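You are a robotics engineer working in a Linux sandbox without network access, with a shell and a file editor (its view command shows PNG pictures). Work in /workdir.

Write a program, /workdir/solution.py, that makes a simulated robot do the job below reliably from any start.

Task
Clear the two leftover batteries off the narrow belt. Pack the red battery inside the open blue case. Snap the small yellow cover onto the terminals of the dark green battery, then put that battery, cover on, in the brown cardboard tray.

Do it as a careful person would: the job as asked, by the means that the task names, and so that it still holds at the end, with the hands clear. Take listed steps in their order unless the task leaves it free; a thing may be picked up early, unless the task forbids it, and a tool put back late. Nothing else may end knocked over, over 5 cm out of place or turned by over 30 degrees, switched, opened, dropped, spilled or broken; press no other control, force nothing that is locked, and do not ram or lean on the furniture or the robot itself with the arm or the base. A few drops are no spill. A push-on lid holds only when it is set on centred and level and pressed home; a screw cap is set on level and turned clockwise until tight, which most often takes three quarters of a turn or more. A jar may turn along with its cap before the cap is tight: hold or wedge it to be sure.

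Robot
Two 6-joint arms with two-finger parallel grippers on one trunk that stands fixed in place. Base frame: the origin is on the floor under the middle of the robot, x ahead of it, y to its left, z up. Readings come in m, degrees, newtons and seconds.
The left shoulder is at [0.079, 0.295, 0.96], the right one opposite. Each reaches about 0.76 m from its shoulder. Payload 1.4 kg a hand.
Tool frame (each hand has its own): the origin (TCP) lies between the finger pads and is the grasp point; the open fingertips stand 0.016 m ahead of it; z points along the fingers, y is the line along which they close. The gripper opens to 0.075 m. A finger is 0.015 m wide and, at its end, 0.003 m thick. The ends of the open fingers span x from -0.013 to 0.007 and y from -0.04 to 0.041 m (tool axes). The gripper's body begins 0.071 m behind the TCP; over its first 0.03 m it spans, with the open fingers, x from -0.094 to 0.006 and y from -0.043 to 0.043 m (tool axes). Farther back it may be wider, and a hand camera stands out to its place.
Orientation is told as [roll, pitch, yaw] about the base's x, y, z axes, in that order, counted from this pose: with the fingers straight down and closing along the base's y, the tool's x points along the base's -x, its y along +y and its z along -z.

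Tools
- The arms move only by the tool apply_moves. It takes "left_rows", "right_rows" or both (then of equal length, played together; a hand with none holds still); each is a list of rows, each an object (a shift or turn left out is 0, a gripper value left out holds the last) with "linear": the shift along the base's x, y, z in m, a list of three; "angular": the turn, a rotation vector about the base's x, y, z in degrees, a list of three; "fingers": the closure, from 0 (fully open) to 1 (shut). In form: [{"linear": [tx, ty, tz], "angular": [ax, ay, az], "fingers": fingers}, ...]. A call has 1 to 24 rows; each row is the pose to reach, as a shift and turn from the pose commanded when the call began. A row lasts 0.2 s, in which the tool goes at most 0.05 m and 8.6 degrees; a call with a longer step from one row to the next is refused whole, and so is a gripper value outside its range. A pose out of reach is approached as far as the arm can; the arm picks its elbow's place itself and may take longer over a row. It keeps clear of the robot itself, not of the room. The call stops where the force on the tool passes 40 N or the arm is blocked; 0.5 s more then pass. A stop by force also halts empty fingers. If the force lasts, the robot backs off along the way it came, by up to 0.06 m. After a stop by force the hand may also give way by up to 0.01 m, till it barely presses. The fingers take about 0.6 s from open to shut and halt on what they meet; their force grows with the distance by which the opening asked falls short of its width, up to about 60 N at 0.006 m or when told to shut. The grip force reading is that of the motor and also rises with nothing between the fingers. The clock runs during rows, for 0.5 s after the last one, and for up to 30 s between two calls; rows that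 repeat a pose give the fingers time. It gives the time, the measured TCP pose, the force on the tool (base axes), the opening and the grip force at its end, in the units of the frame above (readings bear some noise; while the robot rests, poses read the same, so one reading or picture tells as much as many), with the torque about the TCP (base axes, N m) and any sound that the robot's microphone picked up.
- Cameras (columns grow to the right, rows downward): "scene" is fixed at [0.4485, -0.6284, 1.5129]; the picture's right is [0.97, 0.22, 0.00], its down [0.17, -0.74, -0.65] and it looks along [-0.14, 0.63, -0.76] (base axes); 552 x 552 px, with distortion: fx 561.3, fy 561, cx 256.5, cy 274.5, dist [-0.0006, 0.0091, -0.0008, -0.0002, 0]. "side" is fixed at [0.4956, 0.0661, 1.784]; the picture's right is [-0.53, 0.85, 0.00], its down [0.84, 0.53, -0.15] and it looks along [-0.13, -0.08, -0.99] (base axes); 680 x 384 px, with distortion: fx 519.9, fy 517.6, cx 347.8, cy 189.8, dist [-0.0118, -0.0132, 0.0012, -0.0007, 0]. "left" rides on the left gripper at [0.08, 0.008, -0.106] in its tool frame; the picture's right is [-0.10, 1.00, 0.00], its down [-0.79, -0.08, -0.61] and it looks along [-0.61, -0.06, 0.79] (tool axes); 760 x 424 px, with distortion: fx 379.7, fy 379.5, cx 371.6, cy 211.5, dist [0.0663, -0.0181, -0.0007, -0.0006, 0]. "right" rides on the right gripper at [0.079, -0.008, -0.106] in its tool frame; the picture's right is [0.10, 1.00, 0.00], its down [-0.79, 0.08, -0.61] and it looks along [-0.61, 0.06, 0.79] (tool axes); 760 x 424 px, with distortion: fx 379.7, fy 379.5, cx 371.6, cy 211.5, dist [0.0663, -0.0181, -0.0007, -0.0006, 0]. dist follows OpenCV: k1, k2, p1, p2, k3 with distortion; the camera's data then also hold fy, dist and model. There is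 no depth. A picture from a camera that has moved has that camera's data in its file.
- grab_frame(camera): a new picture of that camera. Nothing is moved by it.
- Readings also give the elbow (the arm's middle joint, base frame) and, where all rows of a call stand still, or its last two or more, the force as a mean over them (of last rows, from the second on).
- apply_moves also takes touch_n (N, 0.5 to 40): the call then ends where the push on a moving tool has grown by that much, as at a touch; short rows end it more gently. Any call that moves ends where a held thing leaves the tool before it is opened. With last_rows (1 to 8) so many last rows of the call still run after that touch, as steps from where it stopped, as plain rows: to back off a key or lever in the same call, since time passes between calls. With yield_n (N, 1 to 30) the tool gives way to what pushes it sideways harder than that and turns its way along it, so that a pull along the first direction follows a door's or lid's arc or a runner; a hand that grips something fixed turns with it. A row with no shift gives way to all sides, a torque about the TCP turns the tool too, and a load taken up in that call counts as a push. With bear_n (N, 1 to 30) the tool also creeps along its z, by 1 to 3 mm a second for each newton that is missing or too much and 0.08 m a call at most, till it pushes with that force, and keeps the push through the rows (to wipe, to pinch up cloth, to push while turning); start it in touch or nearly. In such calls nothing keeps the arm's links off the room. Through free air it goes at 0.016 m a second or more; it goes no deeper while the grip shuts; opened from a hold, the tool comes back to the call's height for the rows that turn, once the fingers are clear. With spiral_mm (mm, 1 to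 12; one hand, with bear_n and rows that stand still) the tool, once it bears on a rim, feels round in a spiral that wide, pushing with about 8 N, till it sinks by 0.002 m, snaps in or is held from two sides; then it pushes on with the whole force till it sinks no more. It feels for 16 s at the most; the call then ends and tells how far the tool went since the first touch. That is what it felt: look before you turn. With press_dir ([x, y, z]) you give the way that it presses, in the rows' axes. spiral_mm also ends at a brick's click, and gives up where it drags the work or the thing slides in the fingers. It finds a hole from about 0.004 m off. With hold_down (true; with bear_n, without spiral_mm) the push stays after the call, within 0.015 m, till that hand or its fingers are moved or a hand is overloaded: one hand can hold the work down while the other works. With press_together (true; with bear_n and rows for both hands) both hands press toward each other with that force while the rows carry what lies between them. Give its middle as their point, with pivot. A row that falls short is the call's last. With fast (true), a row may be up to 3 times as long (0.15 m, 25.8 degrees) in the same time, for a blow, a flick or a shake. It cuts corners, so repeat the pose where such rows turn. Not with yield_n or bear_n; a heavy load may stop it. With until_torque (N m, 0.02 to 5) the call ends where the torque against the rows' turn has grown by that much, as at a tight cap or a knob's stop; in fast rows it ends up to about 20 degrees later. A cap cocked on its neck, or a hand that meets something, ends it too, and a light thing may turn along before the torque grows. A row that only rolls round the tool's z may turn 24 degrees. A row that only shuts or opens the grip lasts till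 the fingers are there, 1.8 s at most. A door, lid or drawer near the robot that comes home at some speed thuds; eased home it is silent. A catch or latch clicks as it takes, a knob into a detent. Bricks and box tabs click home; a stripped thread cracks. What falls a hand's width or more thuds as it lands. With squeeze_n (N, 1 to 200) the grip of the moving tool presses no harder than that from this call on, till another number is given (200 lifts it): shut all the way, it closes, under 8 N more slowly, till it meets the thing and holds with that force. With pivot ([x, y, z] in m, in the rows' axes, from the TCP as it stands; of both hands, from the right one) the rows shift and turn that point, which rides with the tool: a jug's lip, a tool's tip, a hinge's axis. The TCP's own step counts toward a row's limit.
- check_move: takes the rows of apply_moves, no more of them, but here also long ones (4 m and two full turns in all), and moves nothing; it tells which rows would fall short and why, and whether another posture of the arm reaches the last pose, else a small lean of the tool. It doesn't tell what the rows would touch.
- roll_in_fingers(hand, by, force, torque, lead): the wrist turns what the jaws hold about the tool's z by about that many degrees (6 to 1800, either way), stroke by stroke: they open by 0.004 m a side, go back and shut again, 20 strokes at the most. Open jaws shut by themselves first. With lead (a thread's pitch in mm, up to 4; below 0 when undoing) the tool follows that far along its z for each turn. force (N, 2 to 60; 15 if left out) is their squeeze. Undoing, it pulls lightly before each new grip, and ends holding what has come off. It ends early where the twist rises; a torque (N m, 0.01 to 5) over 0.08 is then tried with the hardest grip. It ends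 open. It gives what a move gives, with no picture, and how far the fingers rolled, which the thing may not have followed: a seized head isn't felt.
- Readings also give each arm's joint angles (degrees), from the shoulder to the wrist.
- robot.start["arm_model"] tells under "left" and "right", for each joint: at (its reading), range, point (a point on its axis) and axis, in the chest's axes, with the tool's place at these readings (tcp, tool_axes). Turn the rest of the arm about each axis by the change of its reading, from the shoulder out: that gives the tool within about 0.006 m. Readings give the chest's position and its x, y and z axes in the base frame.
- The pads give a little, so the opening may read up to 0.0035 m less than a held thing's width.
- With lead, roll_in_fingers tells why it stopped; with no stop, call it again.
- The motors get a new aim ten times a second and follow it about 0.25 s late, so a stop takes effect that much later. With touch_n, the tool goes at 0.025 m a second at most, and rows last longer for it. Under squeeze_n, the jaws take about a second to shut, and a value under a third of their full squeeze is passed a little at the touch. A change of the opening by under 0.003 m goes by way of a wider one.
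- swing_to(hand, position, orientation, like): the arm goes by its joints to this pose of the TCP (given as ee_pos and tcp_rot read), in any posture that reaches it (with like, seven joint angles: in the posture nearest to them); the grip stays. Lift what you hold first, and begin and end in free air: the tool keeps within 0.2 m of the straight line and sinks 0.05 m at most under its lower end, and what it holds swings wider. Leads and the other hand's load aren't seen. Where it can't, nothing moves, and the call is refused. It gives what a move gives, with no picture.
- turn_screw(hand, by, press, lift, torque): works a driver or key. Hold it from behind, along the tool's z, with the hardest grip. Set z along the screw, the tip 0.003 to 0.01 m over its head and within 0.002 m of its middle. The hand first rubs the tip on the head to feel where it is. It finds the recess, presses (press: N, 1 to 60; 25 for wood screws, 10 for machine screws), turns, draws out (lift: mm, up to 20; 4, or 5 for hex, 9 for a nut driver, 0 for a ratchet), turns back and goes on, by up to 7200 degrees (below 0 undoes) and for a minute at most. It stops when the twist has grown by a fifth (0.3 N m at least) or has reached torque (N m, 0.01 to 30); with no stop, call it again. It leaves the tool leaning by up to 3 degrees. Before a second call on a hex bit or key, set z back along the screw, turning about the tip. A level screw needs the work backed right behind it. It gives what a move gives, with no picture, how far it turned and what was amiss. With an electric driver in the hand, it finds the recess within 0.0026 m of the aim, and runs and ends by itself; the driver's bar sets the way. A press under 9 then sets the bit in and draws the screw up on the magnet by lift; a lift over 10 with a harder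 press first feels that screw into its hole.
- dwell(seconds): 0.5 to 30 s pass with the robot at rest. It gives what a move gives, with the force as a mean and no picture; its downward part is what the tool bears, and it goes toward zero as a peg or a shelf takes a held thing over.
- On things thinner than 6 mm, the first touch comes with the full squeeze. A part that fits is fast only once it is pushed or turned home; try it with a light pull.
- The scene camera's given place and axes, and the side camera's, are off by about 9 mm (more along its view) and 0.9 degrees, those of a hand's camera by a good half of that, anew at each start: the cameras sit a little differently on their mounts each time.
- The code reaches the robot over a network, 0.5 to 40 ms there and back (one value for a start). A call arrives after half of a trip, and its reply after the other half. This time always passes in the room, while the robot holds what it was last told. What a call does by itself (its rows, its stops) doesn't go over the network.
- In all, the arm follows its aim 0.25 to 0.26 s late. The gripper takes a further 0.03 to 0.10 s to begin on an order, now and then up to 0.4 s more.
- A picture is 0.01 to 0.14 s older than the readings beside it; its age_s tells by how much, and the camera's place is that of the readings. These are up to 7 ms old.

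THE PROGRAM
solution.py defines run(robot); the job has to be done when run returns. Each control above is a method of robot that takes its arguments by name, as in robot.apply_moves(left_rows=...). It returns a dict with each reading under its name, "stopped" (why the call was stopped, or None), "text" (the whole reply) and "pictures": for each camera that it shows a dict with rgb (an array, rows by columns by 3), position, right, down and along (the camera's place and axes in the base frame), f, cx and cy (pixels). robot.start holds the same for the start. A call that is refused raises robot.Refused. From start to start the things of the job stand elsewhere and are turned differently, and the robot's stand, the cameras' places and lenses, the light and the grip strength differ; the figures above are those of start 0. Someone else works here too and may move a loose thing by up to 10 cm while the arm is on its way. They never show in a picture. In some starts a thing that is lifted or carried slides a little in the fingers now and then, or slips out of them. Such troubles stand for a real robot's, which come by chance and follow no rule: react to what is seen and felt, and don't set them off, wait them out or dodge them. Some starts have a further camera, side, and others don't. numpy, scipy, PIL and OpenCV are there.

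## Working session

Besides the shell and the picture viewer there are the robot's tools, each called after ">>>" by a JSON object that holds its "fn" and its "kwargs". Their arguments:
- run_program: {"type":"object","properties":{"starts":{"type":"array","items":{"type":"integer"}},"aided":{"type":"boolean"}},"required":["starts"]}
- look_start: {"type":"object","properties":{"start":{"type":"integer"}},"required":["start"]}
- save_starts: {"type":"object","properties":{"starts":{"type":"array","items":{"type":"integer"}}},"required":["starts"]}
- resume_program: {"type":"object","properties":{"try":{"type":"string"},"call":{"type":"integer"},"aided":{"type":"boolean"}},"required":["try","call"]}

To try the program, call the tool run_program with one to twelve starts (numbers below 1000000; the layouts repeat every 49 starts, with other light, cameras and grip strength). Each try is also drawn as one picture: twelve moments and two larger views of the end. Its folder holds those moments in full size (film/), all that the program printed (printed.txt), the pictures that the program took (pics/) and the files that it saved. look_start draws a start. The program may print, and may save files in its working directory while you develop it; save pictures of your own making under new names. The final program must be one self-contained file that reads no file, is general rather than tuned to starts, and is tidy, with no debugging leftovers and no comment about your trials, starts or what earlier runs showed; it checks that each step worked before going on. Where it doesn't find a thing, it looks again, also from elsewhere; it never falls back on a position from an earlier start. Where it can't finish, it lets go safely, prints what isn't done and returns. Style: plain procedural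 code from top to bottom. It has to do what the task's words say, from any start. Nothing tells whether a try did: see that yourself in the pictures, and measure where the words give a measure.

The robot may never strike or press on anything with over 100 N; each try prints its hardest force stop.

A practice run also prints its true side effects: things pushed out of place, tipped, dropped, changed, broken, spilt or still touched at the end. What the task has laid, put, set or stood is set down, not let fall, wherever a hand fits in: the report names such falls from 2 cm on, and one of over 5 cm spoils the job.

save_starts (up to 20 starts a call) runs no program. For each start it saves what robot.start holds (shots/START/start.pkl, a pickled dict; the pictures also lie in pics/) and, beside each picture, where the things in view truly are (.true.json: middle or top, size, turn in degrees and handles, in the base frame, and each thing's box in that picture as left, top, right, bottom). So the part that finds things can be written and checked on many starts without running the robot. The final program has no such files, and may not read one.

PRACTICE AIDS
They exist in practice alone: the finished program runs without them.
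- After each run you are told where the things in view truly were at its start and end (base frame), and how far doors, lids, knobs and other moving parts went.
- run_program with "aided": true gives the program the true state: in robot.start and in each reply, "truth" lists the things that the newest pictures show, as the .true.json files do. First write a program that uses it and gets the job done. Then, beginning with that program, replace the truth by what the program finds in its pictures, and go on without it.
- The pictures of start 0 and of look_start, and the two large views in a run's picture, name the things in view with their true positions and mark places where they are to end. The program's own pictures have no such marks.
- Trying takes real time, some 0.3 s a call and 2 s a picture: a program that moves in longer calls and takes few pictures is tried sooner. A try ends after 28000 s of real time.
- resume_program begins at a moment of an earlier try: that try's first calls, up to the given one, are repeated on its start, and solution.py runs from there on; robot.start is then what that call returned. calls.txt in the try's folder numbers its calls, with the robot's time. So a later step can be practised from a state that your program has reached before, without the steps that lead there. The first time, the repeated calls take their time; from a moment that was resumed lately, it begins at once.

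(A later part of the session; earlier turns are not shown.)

```bash
cd /workdir && python3 - <<'E'
import json,glob,pickle,numpy as np
rows={}
for s in range(40):
    th={}
    for f in glob.glob(f'shots/{s}/pics/*.true.json'):
        for t in json.load(open(f))['things']:
            if 'centre' in t: th[t['name']]=t
    for n,t in th.items(): rows.setdefault(n,[]).append(t['centre']+t['size']+[t['yaw'],t['tilt']])
    g=lambda n:np.array(th[n]['centre'][:2])
    if s>=24: print(s,*[f"{n[:5]} {t['centre'][:2]} {t['yaw']:.0f}" for n,t in th.items()])
for n,r in rows.items():
    r=np.array(r);print(n,len(r),r.min(0),r.max(0))
E
mkdir -p dev; cat > dev/mont.py <<'E'
import sys,cv2,numpy as np
def mont(ims,cols,out,w=None,labels=None):
    if w: ims=[cv2.resize(i,(w,int(i.shape[0]*w/i.shape[1])),interpolation=cv2.INTER_AREA if w<i.shape[1] else cv2.INTER_CUBIC) for i in ims]
    H=max(i.shape[0] for i in ims);W=max(i.shape[1] for i in ims)
    rows=(len(ims)+cols-1)//cols
    M=np.zeros((rows*H,cols*W,3),np.uint8)
    for k,i in enumerate(ims):
        r,c=divmod(k,cols);M[r*H:r*H+i.shape[0],c*W:c*W+i.shape[1]]=i
        if labels: cv2.putText(M,str(labels[k]),(c*W+4,r*H+16),0,0.55,(0,255,255),1,cv2.LINE_AA)
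    cv2.imwrite(out,M)
if __name__=='__main__':
    out,cols,w=sys.argv[1],int(sys.argv[2]),int(sys.argv[3])
    fs=sys.argv[4:]
    mont([cv2.imread(f) for f in fs],cols,out,w,['/'.join([f.split('/')[-3],f.split('/')[-1][:-4]]) for f in fs])
E
python3 dev/mont.py dev/m.png 4 480 shots/{1,2,3,5,6,7,8,10,11,12,13,14}/pics/000_scene.png
python3 dev/mont.py dev/m2.png 3 640 shots/{1,2,3,5,6,7,8,10,11,12,13,14}/pics/000_right.png
```

```text
24 block [0.46, 0.071] -62 used  [0.509, -0.004] 137 termi [0.47, -0.1] -90 batte [0.46, 0.249] -68 shipp [0.53, -0.327] -87
25 block [0.571, 0.167] -56 used  [0.502, -0.092] -80 termi [0.52, -0.05] -90 batte [0.552, 0.349] 171 shipp [0.543, -0.297] -80
26 block [0.531, -0.025] -12 used  [0.435, -0.032] 46 termi [0.47, -0.15] -90 batte [0.502, 0.207] -101 shipp [0.533, -0.336] 85
27 block [0.442, 0.135] 95 used  [0.554, -0.118] 143 termi [0.47, -0.15] -90 shipp [0.507, -0.354] -159 batte [0.459, 0.239] 89 tape  [0.7, -0.149] -90
28 block [0.593, 0.119] -137 used  [0.485, -0.018] 65 termi [0.52, -0.15] -90 batte [0.524, 0.277] 149
29 block [0.541, 0.229] 150 used  [0.536, -0.042] 123 termi [0.47, -0.05] -90 shipp [0.514, -0.326] 64 batte [0.533, 0.338] 143
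30 block [0.505, 0.16] 8 used  [0.525, -0.029] -78 termi [0.52, -0.15] -90 shipp [0.575, -0.304] 179
31 block [0.52, 0.006] -146 used  [0.436, 0.107] 174 termi [0.47, -0.1] -90 shipp [0.503, -0.231] 0 batte [0.518, 0.28] -134
32 block [0.459, 0.051] -149 used  [0.422, 0.146] 100 termi [0.42, -0.05] -90 batte [0.496, 0.358] -165 shipp [0.447, -0.222] 99 tape  [0.566, 0.15] -90
33 block [0.478, 0.031] 129 used  [0.522, -0.059] -87 termi [0.47, -0.15] -90 batte [0.494, 0.276] -4 shipp [0.525, -0.399] 86
34 block [0.431, 0.112] 4 used  [0.513, -0.035] -173 termi [0.47, -0.05] -90 batte [0.488, 0.378] -157 shipp [0.498, -0.341] -178
35 block [0.594, 0.113] -120 used  [0.527, 0.024] -43 termi [0.52, -0.1] -90 shipp [0.544, -0.272] -89 batte [0.546, 0.237] 67
36 block [0.489, 0.166] -77 used  [0.606, -0.014] 168 termi [0.52, -0.1] -90 shipp [0.55, -0.242] 93 batte [0.531, 0.269] 114
37 block [0.559, 0.142] 72 used  [0.561, -0.011] 129 termi [0.52, -0.1] -90 shipp [0.563, -0.234] 3
38 block [0.435, 0.055] 68 used  [0.432, 0.111] -35 termi [0.42, -0.1] -90 shipp [0.454, -0.298] -162 batte [0.492, 0.283] -19 tape  [0.65, 0.21] -90
39 block [0.439, 0.158] -100 used  [0.549, 0.027] -53 termi [0.47, -0.1] -90 shipp [0.51, -0.272] -164 batte [0.556, 0.328] -98
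block battery 40 [ 4.18e-01 -2.50e-02  7.44e-01  2.60e-02  4.80e-02  1.70e-02 -1.77e+02
  0.00e+00] [6.13e-01 2.48e-01 7.44e-01 2.60e-02 4.80e-02 1.70e-02 1.64e+02 2.00e+00]
used battery 40 [ 3.87e-01 -1.53e-01  7.59e-01  2.60e-02  1.70e-02  4.80e-02 -1.73e+02
  0.00e+00] [6.10e-01 1.60e-01 7.60e-01 2.60e-02 1.70e-02 4.80e-02 1.74e+02 4.00e+00]
terminal cover 40 [ 4.20e-01 -1.50e-01  7.41e-01  2.60e-02  1.40e-02  1.20e-02 -9.00e+01
  0.00e+00] [ 5.20e-01 -5.00e-02  7.41e-01  2.60e-02  1.40e-02  1.20e-02 -9.00e+01
  0.00e+00]
battery case 37 [ 4.26e-01  1.83e-01  7.48e-01  1.28e-01  6.60e-02  2.60e-02 -1.69e+02
  0.00e+00] [5.89e-01 3.78e-01 7.49e-01 1.28e-01 6.60e-02 2.60e-02 1.71e+02 1.00e+00]
shipping tray 39 [ 4.47e-01 -4.34e-01  7.70e-01  2.00e-01  1.60e-01  7.00e-02 -1.78e+02
  0.00e+00] [ 5.80e-01 -2.03e-01  7.71e-01  2.00e-01  1.60e-01  7.00e-02  1.79e+02
  0.00e+00]
tape measure 8 [ 5.66e-01 -1.49e-01  7.68e-01  7.20e-02  3.20e-02  6.70e-02 -9.00e+01
  1.00e+00] [ 7.00e-01  2.81e-01  7.68e-01  7.20e-02  3.20e-02  6.70e-02 -9.00e+01
  1.00e+00]
```

View /workdir/dev/m.png

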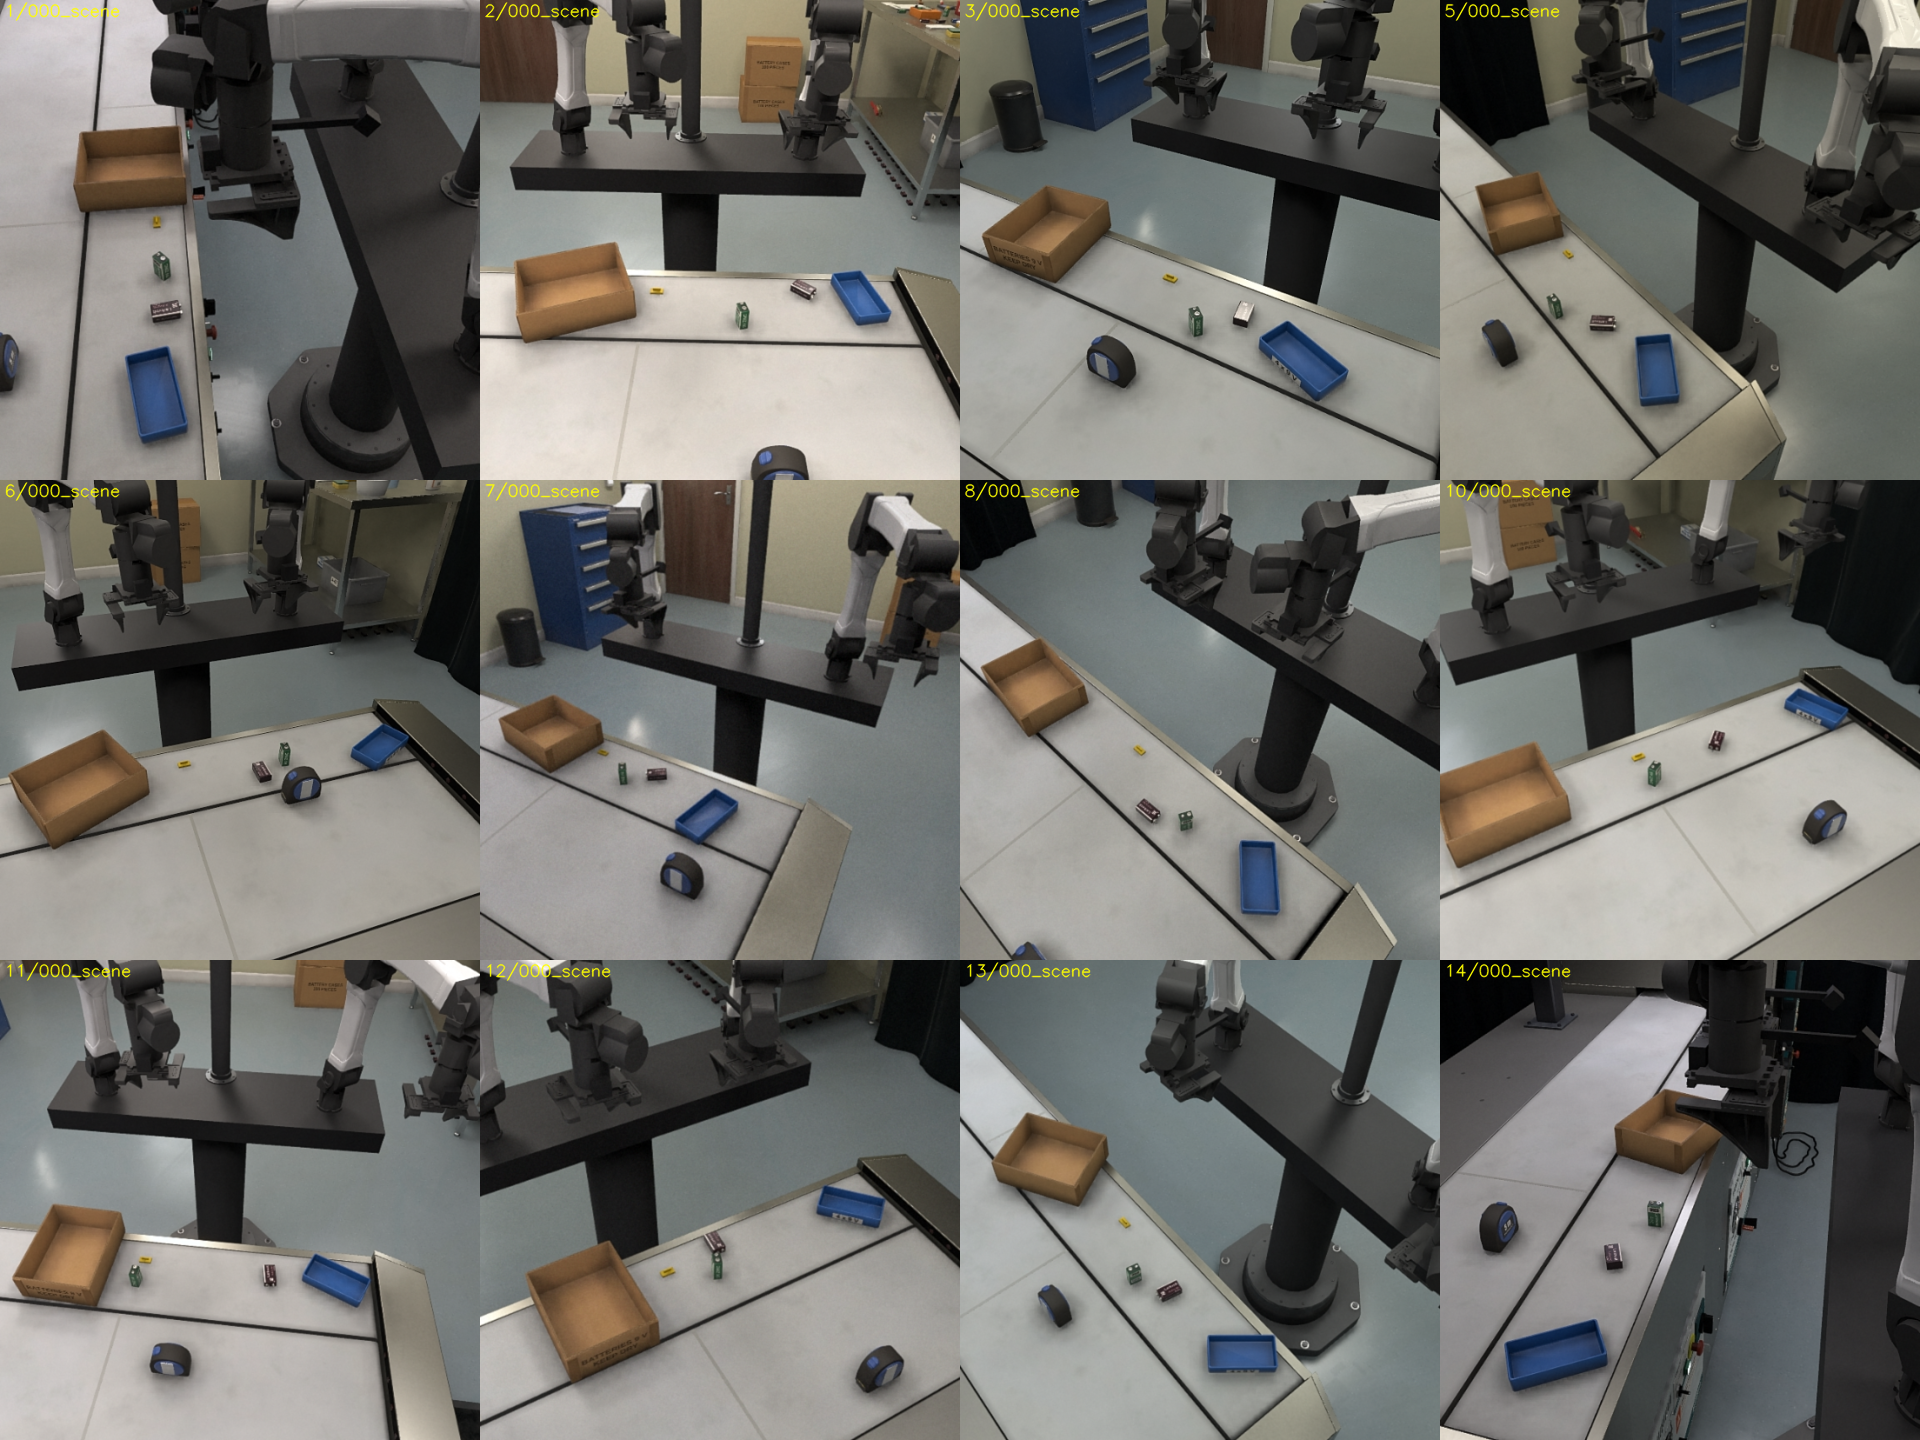

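View /workdir/dev/m2.png

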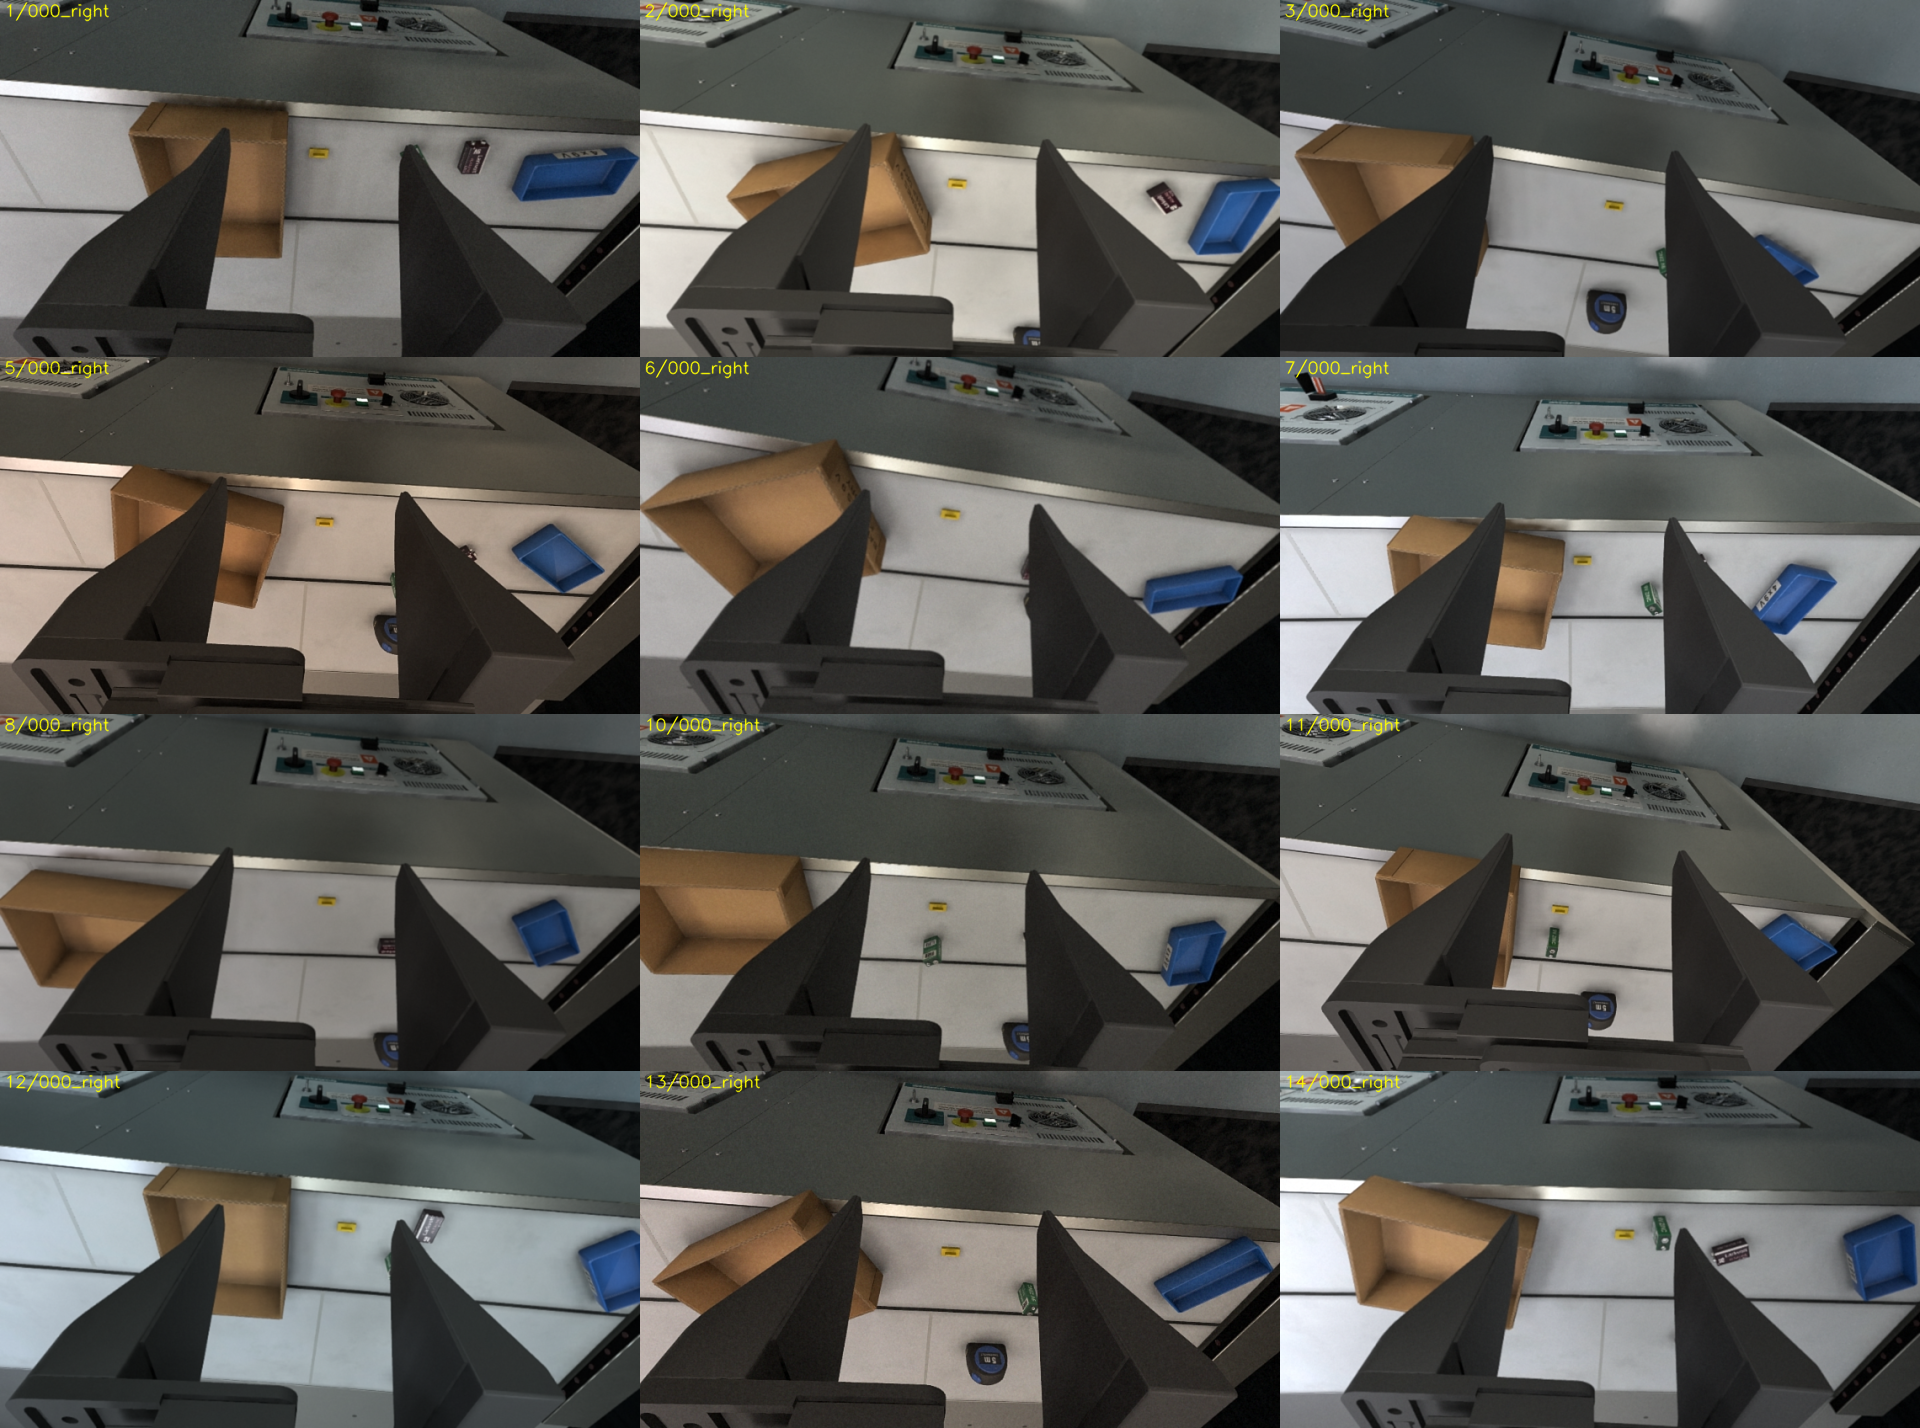

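```bash
cd /workdir && cat > dev/common.py <<'E'
import json,glob,pickle,numpy as np,cv2
from scipy.spatial.transform import Rotation as Rot
np.set_printoptions(precision=4,suppress=True,linewidth=170)
R0=np.diag([-1.,1,-1])
def toolR(rpy): return Rot.from_euler('xyz',rpy,degrees=True).as_matrix()@R0
def start(s): return pickle.load(open(f'/workdir/shots/{s}/start.pkl','rb'))
def truth(s):
    th={}
    for f in glob.glob(f'/workdir/shots/{s}/pics/*.true.json'):
        for t in json.load(open(f))['things']:
            if 'centre' in t: th[t['name']]=t
    return th
def camR(p): return np.array([p['right'],p['down'],p['along']]).T
def K(p): return np.array([[p['f'],0,p['cx']],[0,p.get('fy',p['f']),p['cy']],[0,0,1]])
def proj(p,P):
    Q=(np.atleast_2d(P)-p['position'])@camR(p)
    return cv2.projectPoints(Q,np.zeros(3),np.zeros(3),K(p),np.array(p['dist'],float))[0][:,0]
E
python3 - <<'E'
import sys; sys.path.insert(0,'dev')
from common import *
for s in range(14):
    st=start(s)
    for h in ['right','left']:
        p=st['pictures'][h];R=toolR(st[h+'_tcp_rot']);t=np.array(st[h+'_ee_pos'])
        tips=np.array([[0,-.0375,.016],[0,.0375,.016]])@R.T+t
        print(s,h,R.T@(p['position']-t),R.T@p['along'],R.T@p['right'],p['f'],p['cx'],p['cy'],p['dist'],proj(p,tips).ravel().round())
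print([s for s in range(40) if 'side' not in start(s)['pictures']])
E
cat > solution.py <<'E'
import pickle, time
import numpy as np
from scipy.spatial.transform import Rotation as Rot
R0=np.diag([-1.,1,-1])
def toolR(rpy): return Rot.from_euler('xyz',rpy,degrees=True).as_matrix()@R0
LOG=[]
def run(robot):
    st={'r':robot.start}
    def keep(r,tag):
        st['r']=r
        LOG.append((tag,{k:v for k,v in r.items() if k not in('pictures',)}))
    def go(h,p,rpy,f=None,**kw):
        r=st['r']
        d=np.array(p)-np.array(r[h+'_ee_pos'])
        w=Rot.from_matrix(toolR(rpy)@toolR(r[h+'_tcp_rot']).T).as_rotvec(degrees=True)
        n=int(max(1,np.ceil(np.linalg.norm(d)/0.03),np.ceil(np.linalg.norm(w)/8)))
        rows=[dict(linear=list(d*(i+1)/n),angular=list(w*(i+1)/n)) for i in range(n)]
        if f is not None:
            for x in rows: x['fingers']=f
        t=time.time()
        r=robot.apply_moves(**{h+'_rows':rows},**kw)
        keep(r,'go')
        print(h,np.round(p,4),rpy,'->',r[h+'_ee_pos'],r[h+'_tcp_rot'],r[h+'_ft_force'],r['stopped'],list(r['pictures']),round(time.time()-t,2))
        return r
    def pic(c):
        r=robot.grab_frame(camera=c)
        LOG.append(('pic',c,dict(r['pictures'][c]),{k:v for k,v in st['r'].items() if k!='pictures'},r.get('truth')))
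        return r
    T={t['name']:t for t in robot.start['truth'] if 'centre' in t}
    c=np.array(T['terminal cover']['centre']);g=np.array(T['used battery']['centre'])
    r=go('right',c+[0,0,.12],[0,0,0]); print(r['text'])
    r=pic('right'); print(r['text'],list(r))
    go('right',c+[0,0,.12],[0,0,0])
    go('right',c+[0,0,.12],[0,0,0])
    go('right',c+[0,0,.06],[0,0,0]);pic('right')
    go('right',c+[0,0,.025],[0,0,0]);pic('right')
    go('right',c+[0.04,0,.025],[0,0,0]);pic('right')
    go('right',c+[0.0,0,.08],[0,0,0],f=1);go('right',c+[0.0,0,.08],[0,0,0],f=1);pic('right')
    go('right',c+[0,0,.08],[0,0,90],f=0);pic('right')
    go('right',c+[0,0.02,.03],[0,0,90]);pic('right')
    go('right',c+[0,0,.15],[0,0,0])
    go('right',[.35,-.2,.95],[0,0,0])
    go('left',g+[0,0,.12],[0,0,0]);pic('left')
    go('left',g+[0,0,.06],[0,0,0]);pic('left')
    go('left',g+[0,0,.03],[0,0,0]);pic('left')
    go('left',g+[0.02,0,.03],[0,20,0]);pic('left');pic('scene');pic('side')
    go('left',g+[0,0,.12],[0,0,0])
    pickle.dump(LOG,open('log.pkl','wb'))
E
```

```text
0 right [ 0.078  -0.0073 -0.1064] [-0.6085  0.0588  0.7914] [0.0973 0.9952 0.0009] 379.7 371.6 211.5 [ 0.0663 -0.0181 -0.0007 -0.0006  0.    ] [271. 169. 468. 186.]
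0 left [ 0.0803  0.0074 -0.106 ] [-0.6098 -0.0596  0.7903] [-0.0971  0.9953  0.0001] 379.7 371.6 211.5 [ 0.0663 -0.0181 -0.0007 -0.0006  0.    ] [276. 190. 472. 175.]
1 right [ 0.0796 -0.0065 -0.1066] [-0.6079  0.0609  0.7916] [ 0.0976  0.9953 -0.0015] 379.7 371.6 211.5 [ 0.0663 -0.0181 -0.0007 -0.0006  0.    ] [268. 173. 464. 189.]
1 left [ 0.0795  0.007  -0.106 ] [-0.6084 -0.0582  0.7914] [-0.0968  0.9953 -0.0013] 379.7 371.6 211.5 [ 0.0663 -0.0181 -0.0007 -0.0006  0.    ] [277. 190. 473. 173.]
2 right [ 0.08   -0.0084 -0.1063] [-0.6083  0.0601  0.7914] [ 0.0968  0.9953 -0.0012] 379.7 371.6 211.5 [ 0.0663 -0.0181 -0.0007 -0.0006  0.    ] [274. 174. 469. 190.]
2 left [ 0.079   0.0081 -0.1063] [-0.6086 -0.0586  0.7913] [-0.0987  0.9951 -0.0022] 379.7 371.6 211.5 [ 0.0663 -0.0181 -0.0007 -0.0006  0.    ] [274. 188. 470. 172.]
3 right [ 0.0788 -0.0089 -0.1066] [-0.6086  0.059   0.7913] [ 0.0958  0.9954 -0.0004] 379.7 371.6 211.5 [ 0.0663 -0.0181 -0.0007 -0.0006  0.    ] [275. 171. 471. 187.]
3 left [ 0.0801  0.0086 -0.1059] [-0.6087 -0.0591  0.7913] [-0.0982  0.9951 -0.0013] 379.7 371.6 211.5 [ 0.0663 -0.0181 -0.0007 -0.0006  0.    ] [273. 191. 468. 175.]
4 right [ 0.0783 -0.0074 -0.1064] [-0.6094  0.0592  0.7907] [0.097  0.9953 0.0001] 379.7 371.6 211.5 [ 0.0663 -0.0181 -0.0007 -0.0006  0.    ] [271. 170. 468. 186.]
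4 left [ 0.0803  0.0077 -0.1059] [-0.6104 -0.0612  0.7897] [-0.0978  0.9952  0.0015] 379.7 371.6 211.5 [ 0.0663 -0.0181 -0.0007 -0.0006  0.    ] [276. 190. 472. 175.]
5 right [ 0.0793 -0.0065 -0.1064] [-0.6096  0.0593  0.7905] [ 0.0958  0.9953 -0.0008] 379.7 371.6 211.5 [ 0.0663 -0.0181 -0.0007 -0.0006  0.    ] [269. 172. 465. 188.]
5 left [ 0.0799  0.0065 -0.1058] [-0.6097 -0.0598  0.7904] [-0.0986  0.9951 -0.0008] 379.7 371.6 211.5 [ 0.0663 -0.0181 -0.0007 -0.0006  0.    ] [279. 190. 475. 174.]
6 right [ 0.0807 -0.0089 -0.1064] [-0.6104  0.06    0.7898] [ 0.0976  0.9952 -0.0003] 379.7 371.6 211.5 [ 0.0663 -0.0181 -0.0007 -0.0006  0.    ] [275. 175. 470. 191.]
6 left [ 0.0788  0.0085 -0.1063] [-0.6108 -0.0601  0.7895] [-0.0982  0.9952 -0.0001] 379.7 371.6 211.5 [ 0.0663 -0.0181 -0.0007 -0.0006  0.    ] [273. 187. 469. 170.]
7 right [ 0.0797 -0.0066 -0.1063] [-0.6079  0.0605  0.7917] [ 0.0966  0.9954 -0.002 ] 379.7 371.6 211.5 [ 0.0663 -0.0181 -0.0007 -0.0006  0.    ] [269. 174. 464. 189.]
7 left [ 0.0789  0.007  -0.1063] [-0.6076 -0.0595  0.792 ] [-0.0983  0.9952 -0.0006] 379.7 371.6 211.5 [ 0.0663 -0.0181 -0.0007 -0.0006  0.    ] [277. 188. 473. 172.]
8 right [ 0.08   -0.0089 -0.1062] [-0.6089  0.0594  0.791 ] [0.0981 0.9951 0.0008] 379.7 371.6 211.5 [ 0.0663 -0.0181 -0.0007 -0.0006  0.    ] [275. 174. 471. 190.]
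8 left [ 0.0791  0.0086 -0.106 ] [-0.6089 -0.0592  0.7911] [-0.0967  0.9954  0.0001] 379.7 371.6 211.5 [ 0.0663 -0.0181 -0.0007 -0.0006  0.    ] [273. 189. 469. 173.]
9 right [ 0.0784 -0.0081 -0.106 ] [-0.6104  0.0582  0.7899] [0.0951 0.9955 0.0002] 379.7 371.6 211.5 [ 0.0663 -0.0181 -0.0007 -0.0006  0.    ] [273. 170. 470. 186.]
9 left [ 0.0801  0.0077 -0.106 ] [-0.6097 -0.0609  0.7903] [-0.0993  0.9951  0.0003] 379.7 371.6 211.5 [ 0.0663 -0.0181 -0.0007 -0.0006  0.    ] [276. 190. 472. 174.]
10 right [ 0.079  -0.0089 -0.1064] [-0.6093  0.0595  0.7907] [0.0972 0.9953 0.0001] 379.7 371.6 211.5 [ 0.0663 -0.0181 -0.0007 -0.0006  0.    ] [275. 172. 471. 188.]
10 left [ 0.0799  0.0086 -0.1061] [-0.609  -0.0596  0.7909] [-0.0972  0.9953  0.0001] 379.7 371.6 211.5 [ 0.0663 -0.0181 -0.0007 -0.0006  0.    ] [273. 190. 469. 174.]
11 right [ 0.0796 -0.0065 -0.1064] [-0.609   0.0593  0.7909] [0.0971 0.9953 0.0001] 379.7 371.6 211.5 [ 0.0663 -0.0181 -0.0007 -0.0006  0.    ] [269. 172. 465. 189.]
11 left [ 0.0794  0.0068 -0.1058] [-0.6092 -0.0604  0.7907] [-0.0986  0.9951  0.0002] 379.7 371.6 211.5 [ 0.0663 -0.0181 -0.0007 -0.0006  0.    ] [278. 189. 474. 173.]
12 right [ 0.0802 -0.0072 -0.1064] [-0.6085  0.0596  0.7913] [ 0.0967  0.9953 -0.0007] 379.7 371.6 211.5 [ 0.0663 -0.0181 -0.0007 -0.0006  0.    ] [271. 175. 466. 190.]
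12 left [ 0.0788  0.0073 -0.1062] [-0.6082 -0.059   0.7916] [-0.0978  0.9952 -0.001 ] 379.7 371.6 211.5 [ 0.0663 -0.0181 -0.0007 -0.0006  0.    ] [276. 188. 472. 172.]
13 right [ 0.079  -0.0073 -0.1064] [-0.6095  0.0604  0.7905] [ 0.0976  0.9953 -0.0008] 379.7 371.6 211.5 [ 0.0663 -0.0181 -0.0007 -0.0006  0.    ] [270. 171. 467. 187.]
13 left [ 0.0801  0.0074 -0.106 ] [-0.6084 -0.0591  0.7915] [-0.0971  0.9953 -0.0004] 379.7 371.6 211.5 [ 0.0663 -0.0181 -0.0007 -0.0006  0.    ] [276. 191. 472. 175.]
[]
```

>>> {"fn": "run_program", "kwargs": {"starts": [0], "aided": true}}

```text
start 0: the program ran to its end; ended at 24 s after 30 calls; force stops 0; side effects: none; picture: runs/003_start0/film.png
truly, at the start (base frame, m): block battery middle [0.483, 0.078, 0.744], turned 78.0 degrees; blue battery case top [0.448, 0.31, 0.738], turned 75.0 degrees; used battery middle [0.432, 0.109, 0.759], turned 100.0 degrees; shipping tray top [0.47, -0.254, 0.739], turned -89.0 degrees; terminal cover middle [0.42, -0.05, 0.741], turned -90.0 degrees; battery case middle [0.448, 0.31, 0.748], turned 75.0 degrees; shipping tray middle [0.47, -0.254, 0.77], turned -89.0 degrees; tape measure middle [0.65, -0.04, 0.768], turned -90.0 degrees
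truly, at the end (base frame, m): block battery middle [0.483, 0.078, 0.744], turned 78.0 degrees; blue battery case top [0.448, 0.31, 0.738], turned 75.0 degrees; used battery middle [0.432, 0.109, 0.759], turned 100.0 degrees; shipping tray top [0.47, -0.254, 0.739], turned -89.0 degrees; terminal cover middle [0.42, -0.05, 0.741], turned -90.0 degrees; battery case middle [0.448, 0.31, 0.748], turned 75.0 degrees; shipping tray middle [0.47, -0.254, 0.77], turned -89.0 degrees; tape measure middle [0.65, -0.04, 0.768], turned -90.0 degrees
 -0.02, -0.01]
left_opening: 0.075
left_grasp_force: 0.0
left_joint angles: [15.1, 12.0, 0.0, 87.6, 80.4, 89.7, 15.1]
left_elbow: [0.1322, 0.2808, 1.2181]
right_ee_pos: [0.4189, -0.053, 0.8638]
right_tcp_rot: [0.0, 0.0, 0.0]
right_ft_force: [-9.3, -6.1, -1.5]
right_torque: [-0.01, -0.02, -0.02]
right_opening: 0.075
right_grasp_force: 0.0
right_joint angles: [31.5, 49.8, 0.0, 59.9, 70.2, 90.0, 31.5]
right_elbow: [0.2491, -0.1841, 1.1299]
right joints allow a turn about the tool's z of: [80.0, -150.0]
chest position: [-0.0001, 0.0001, 0.9603]
chest axes: [[1.0, 0.0, 0.0], [0.0, 1.0, 0.0], [0.0, 0.0, 1.0]]
taken ['stopped', 'text', 'taken', 'truth', 'pictures']
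right [ 0.42  -0.05   0.861] [0, 0, 0] -> [0.4197, -0.0489, 0.8613] [0.0, -0.1, 0.1] [-5.4, -3.5, -0.7] None [] 0.87
right [ 0.42  -0.05   0.861] [0, 0, 0] -> [0.4204, -0.0492, 0.8609] [0.1, -0.1, 0.1] [-5.8, -4.2, -0.5] None [] 0.8
right [ 0.42  -0.05   0.801] [0, 0, 0] -> [0.4245, -0.0482, 0.8067] [0.3, -0.6, -0.1] [-2.2, -1.0, 2.0] None [] 1.17
right [ 0.42  -0.05   0.766] [0, 0, 0] -> [0.4202, -0.0494, 0.766] [-0.2, 0.2, 0.0] [-1.4, -1.9, 1.0] None [] 1.14
right [ 0.46  -0.05   0.766] [0, 0, 0] -> [0.4569, -0.0498, 0.7621] [-0.2, 0.3, -0.3] [-9.0, -5.4, 1.1] None [] 1.19
right [ 0.42  -0.05   0.821] [0, 0, 0] -> [0.4225, -0.0524, 0.8122] [-0.3, 0.5, 0.5] [4.8, 2.9, 0.0] None [] 1.31
right [ 0.42  -0.05   0.821] [0, 0, 0] -> [0.4173, -0.0519, 0.8178] [-0.2, 0.6, 0.0] [-1.5, -2.4, -0.5] None [] 0.79
right [ 0.42  -0.05   0.821] [0, 0, 90] -> [0.4192, -0.0498, 0.8224] [0.9, 0.0, 89.2] [6.6, 4.3, -0.9] None [] 2.88
right [ 0.42  -0.03   0.771] [0, 0, 90] -> [0.4192, -0.0285, 0.7811] [-0.2, -0.8, 90.8] [-8.1, -7.0, 0.1] None [] 1.26
right [ 0.42  -0.05   0.891] [0, 0, 0] -> [0.4195, -0.0472, 0.8795] [-0.6, 0.5, 0.0] [-3.3, -3.4, -1.5] None [] 3.58
right [ 0.35 -0.2   0.95] [0, 0, 0] -> [0.3533, -0.2003, 0.9556] [0.3, -0.4, -0.5] [5.3, 2.0, 0.2] None [] 2.68
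left [0.432 0.109 0.879] [0, 0, 0] -> [0.4317, 0.1111, 0.8832] [-0.4, -0.3, -0.2] [-9.2, 5.8, -1.3] None [] 2.97
left [0.432 0.109 0.819] [0, 0, 0] -> [0.4348, 0.1074, 0.8212] [-0.3, -0.7, 0.2] [-0.5, 0.8, 1.6] None [] 1.33
left [0.432 0.109 0.789] [0, 0, 0] -> [0.4318, 0.1091, 0.7895] [0.3, 0.2, 0.1] [-0.3, 0.5, 2.4] None [] 1.14
left [0.452 0.109 0.789] [0, 20, 0] -> [0.446, 0.1072, 0.7867] [0.5, 15.1, 0.0] [-5.2, 1.8, 1.3] None [] 1.36
left [0.432 0.109 0.879] [0, 0, 0] -> [0.4291, 0.1106, 0.8698] [-0.1, 1.7, -0.5] [10.2, -4.3, -0.5] None [] 1.23
```

```bash
cd /workdir && ls -R runs/003_start0 && cat runs/003_start0/calls.txt | head -40 && head -30 runs/003_start0/printed.txt; python3 dev/mont.py dev/m.png 2 760 runs/003_start0/pics/*_right.png
```

```text
runs/003_start0:
calls.txt
film
film.png
log.pkl
pics
printed.txt
solution.py

runs/003_start0/film:
00_0s.png
01_6s.png
02_6s.png
03_11s.png
04_11s.png
05_17s.png
06_17s.png
07_23s.png
08_23s.png
09_23s.png
10_23s.png
11_24s.png

runs/003_start0/pics:
000_left.json
000_left.png
000_right.json
000_right.png
000_scene.json
000_scene.png
000_side.json
000_side.png
002_right.json
002_right.png
006_right.json
006_right.png
009_right.json
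009_right.png
011_right.json
011_right.png
014_right.json
014_right.png
017_right.json
017_right.png
019_right.json
019_right.png
024_left.json
024_left.png
026_left.json
026_left.png
028_left.json
028_left.png
031_left.json
031_left.png
032_scene.json
032_scene.png
033_side.json
033_side.png
1 2.2 s apply_moves
2 2.2 s grab_frame
3 2.9 s apply_moves
4 3.6 s apply_moves
5 4.6 s apply_moves
6 4.6 s grab_frame
7 5.5 s apply_moves
8 5.5 s grab_frame
9 6.5 s apply_moves
10 6.5 s grab_frame
11 7.6 s apply_moves
12 8.3 s apply_moves
13 8.3 s grab_frame
14 11.3 s apply_moves
15 11.3 s grab_frame
16 12.4 s apply_moves
17 12.4 s grab_frame
18 15.5 s apply_moves
19 17.4 s apply_moves
20 19.5 s apply_moves
21 19.5 s grab_frame
22 20.6 s apply_moves
23 20.7 s grab_frame
24 21.6 s apply_moves
25 21.6 s grab_frame
26 22.7 s apply_moves
27 22.8 s grab_frame
28 22.8 s grab_frame
29 22.8 s grab_frame
30 24.1 s apply_moves
right [ 0.42  -0.05   0.861] [0, 0, 0] -> [0.4189, -0.053, 0.8638] [0.0, 0.0, 0.0] [-9.3, -6.1, -1.5] None [] 2.27
time: 2.2
left_ee_pos: [0.3313, 0.2144, 0.9966]
left_tcp_rot: [-0.3, 0.0, 0.0]
left_ft_force: [0.9, -1.1, 0.2]
left_torque: [-0.01, -0.02, -0.01]
left_opening: 0.075
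left_grasp_force: 0.0
left_joint angles: [15.1, 12.0, 0.0, 87.6, 80.4, 89.7, 15.1]
left_elbow: [0.1322, 0.2808, 1.2181]
right_ee_pos: [0.4189, -0.053, 0.8638]
right_tcp_rot: [0.0, 0.0, 0.0]
right_ft_force: [-9.3, -6.1, -1.5]
right_torque: [-0.01, -0.02, -0.02]
right_opening: 0.075
right_grasp_force: 0.0
right_joint angles: [31.5, 49.8, 0.0, 59.9, 70.2, 90.0, 31.5]
right_elbow: [0.2491, -0.1841, 1.1299]
right joints allow a turn about the tool's z of: [80.0, -150.0]
chest position: [-0.0001, 0.0001, 0.9603]
chest axes: [[1.0, 0.0, 0.0], [0.0, 1.0, 0.0], [0.0, 0.0, 1.0]]
taken ['stopped', 'text', 'taken', 'truth', 'pictures']
right [ 0.42  -0.05   0.861] [0, 0, 0] -> [0.4197, -0.0489, 0.8613] [0.0, -0.1, 0.1] [-5.4, -3.5, -0.7] None [] 0.87
right [ 0.42  -0.05   0.861] [0, 0, 0] -> [0.4204, -0.0492, 0.8609] [0.1, -0.1, 0.1] [-5.8, -4.2, -0.5] None [] 0.8
right [ 0.42  -0.05   0.801] [0, 0, 0] -> [0.4245, -0.0482, 0.8067] [0.3, -0.6, -0.1] [-2.2, -1.0, 2.0] None [] 1.17
right [ 0.42  -0.05   0.766] [0, 0, 0] -> [0.4202, -0.0494, 0.766] [-0.2, 0.2, 0.0] [-1.4, -1.9, 1.0] None [] 1.14
right [ 0.46  -0.05   0.766] [0, 0, 0] -> [0.4569, -0.0498, 0.7621] [-0.2, 0.3, -0.3] [-9.0, -5.4, 1.1] None [] 1.19
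right [ 0.42  -0.05   0.821] [0, 0, 0] -> [0.4225, -0.0524, 0.8122] [-0.3, 0.5, 0.5] [4.8, 2.9, 0.0] None [] 1.31
right [ 0.42  -0.05   0.821] [0, 0, 0] -> [0.4173, -0.0519, 0.8178] [-0.2, 0.6, 0.0] [-1.5, -2.4, -0.5] None [] 0.79
right [ 0.42  -0.05   0.821] [0, 0, 90] -> [0.4192, -0.0498, 0.8224] [0.9, 0.0, 89.2] [6.6, 4.3, -0.9] None [] 2.88
```

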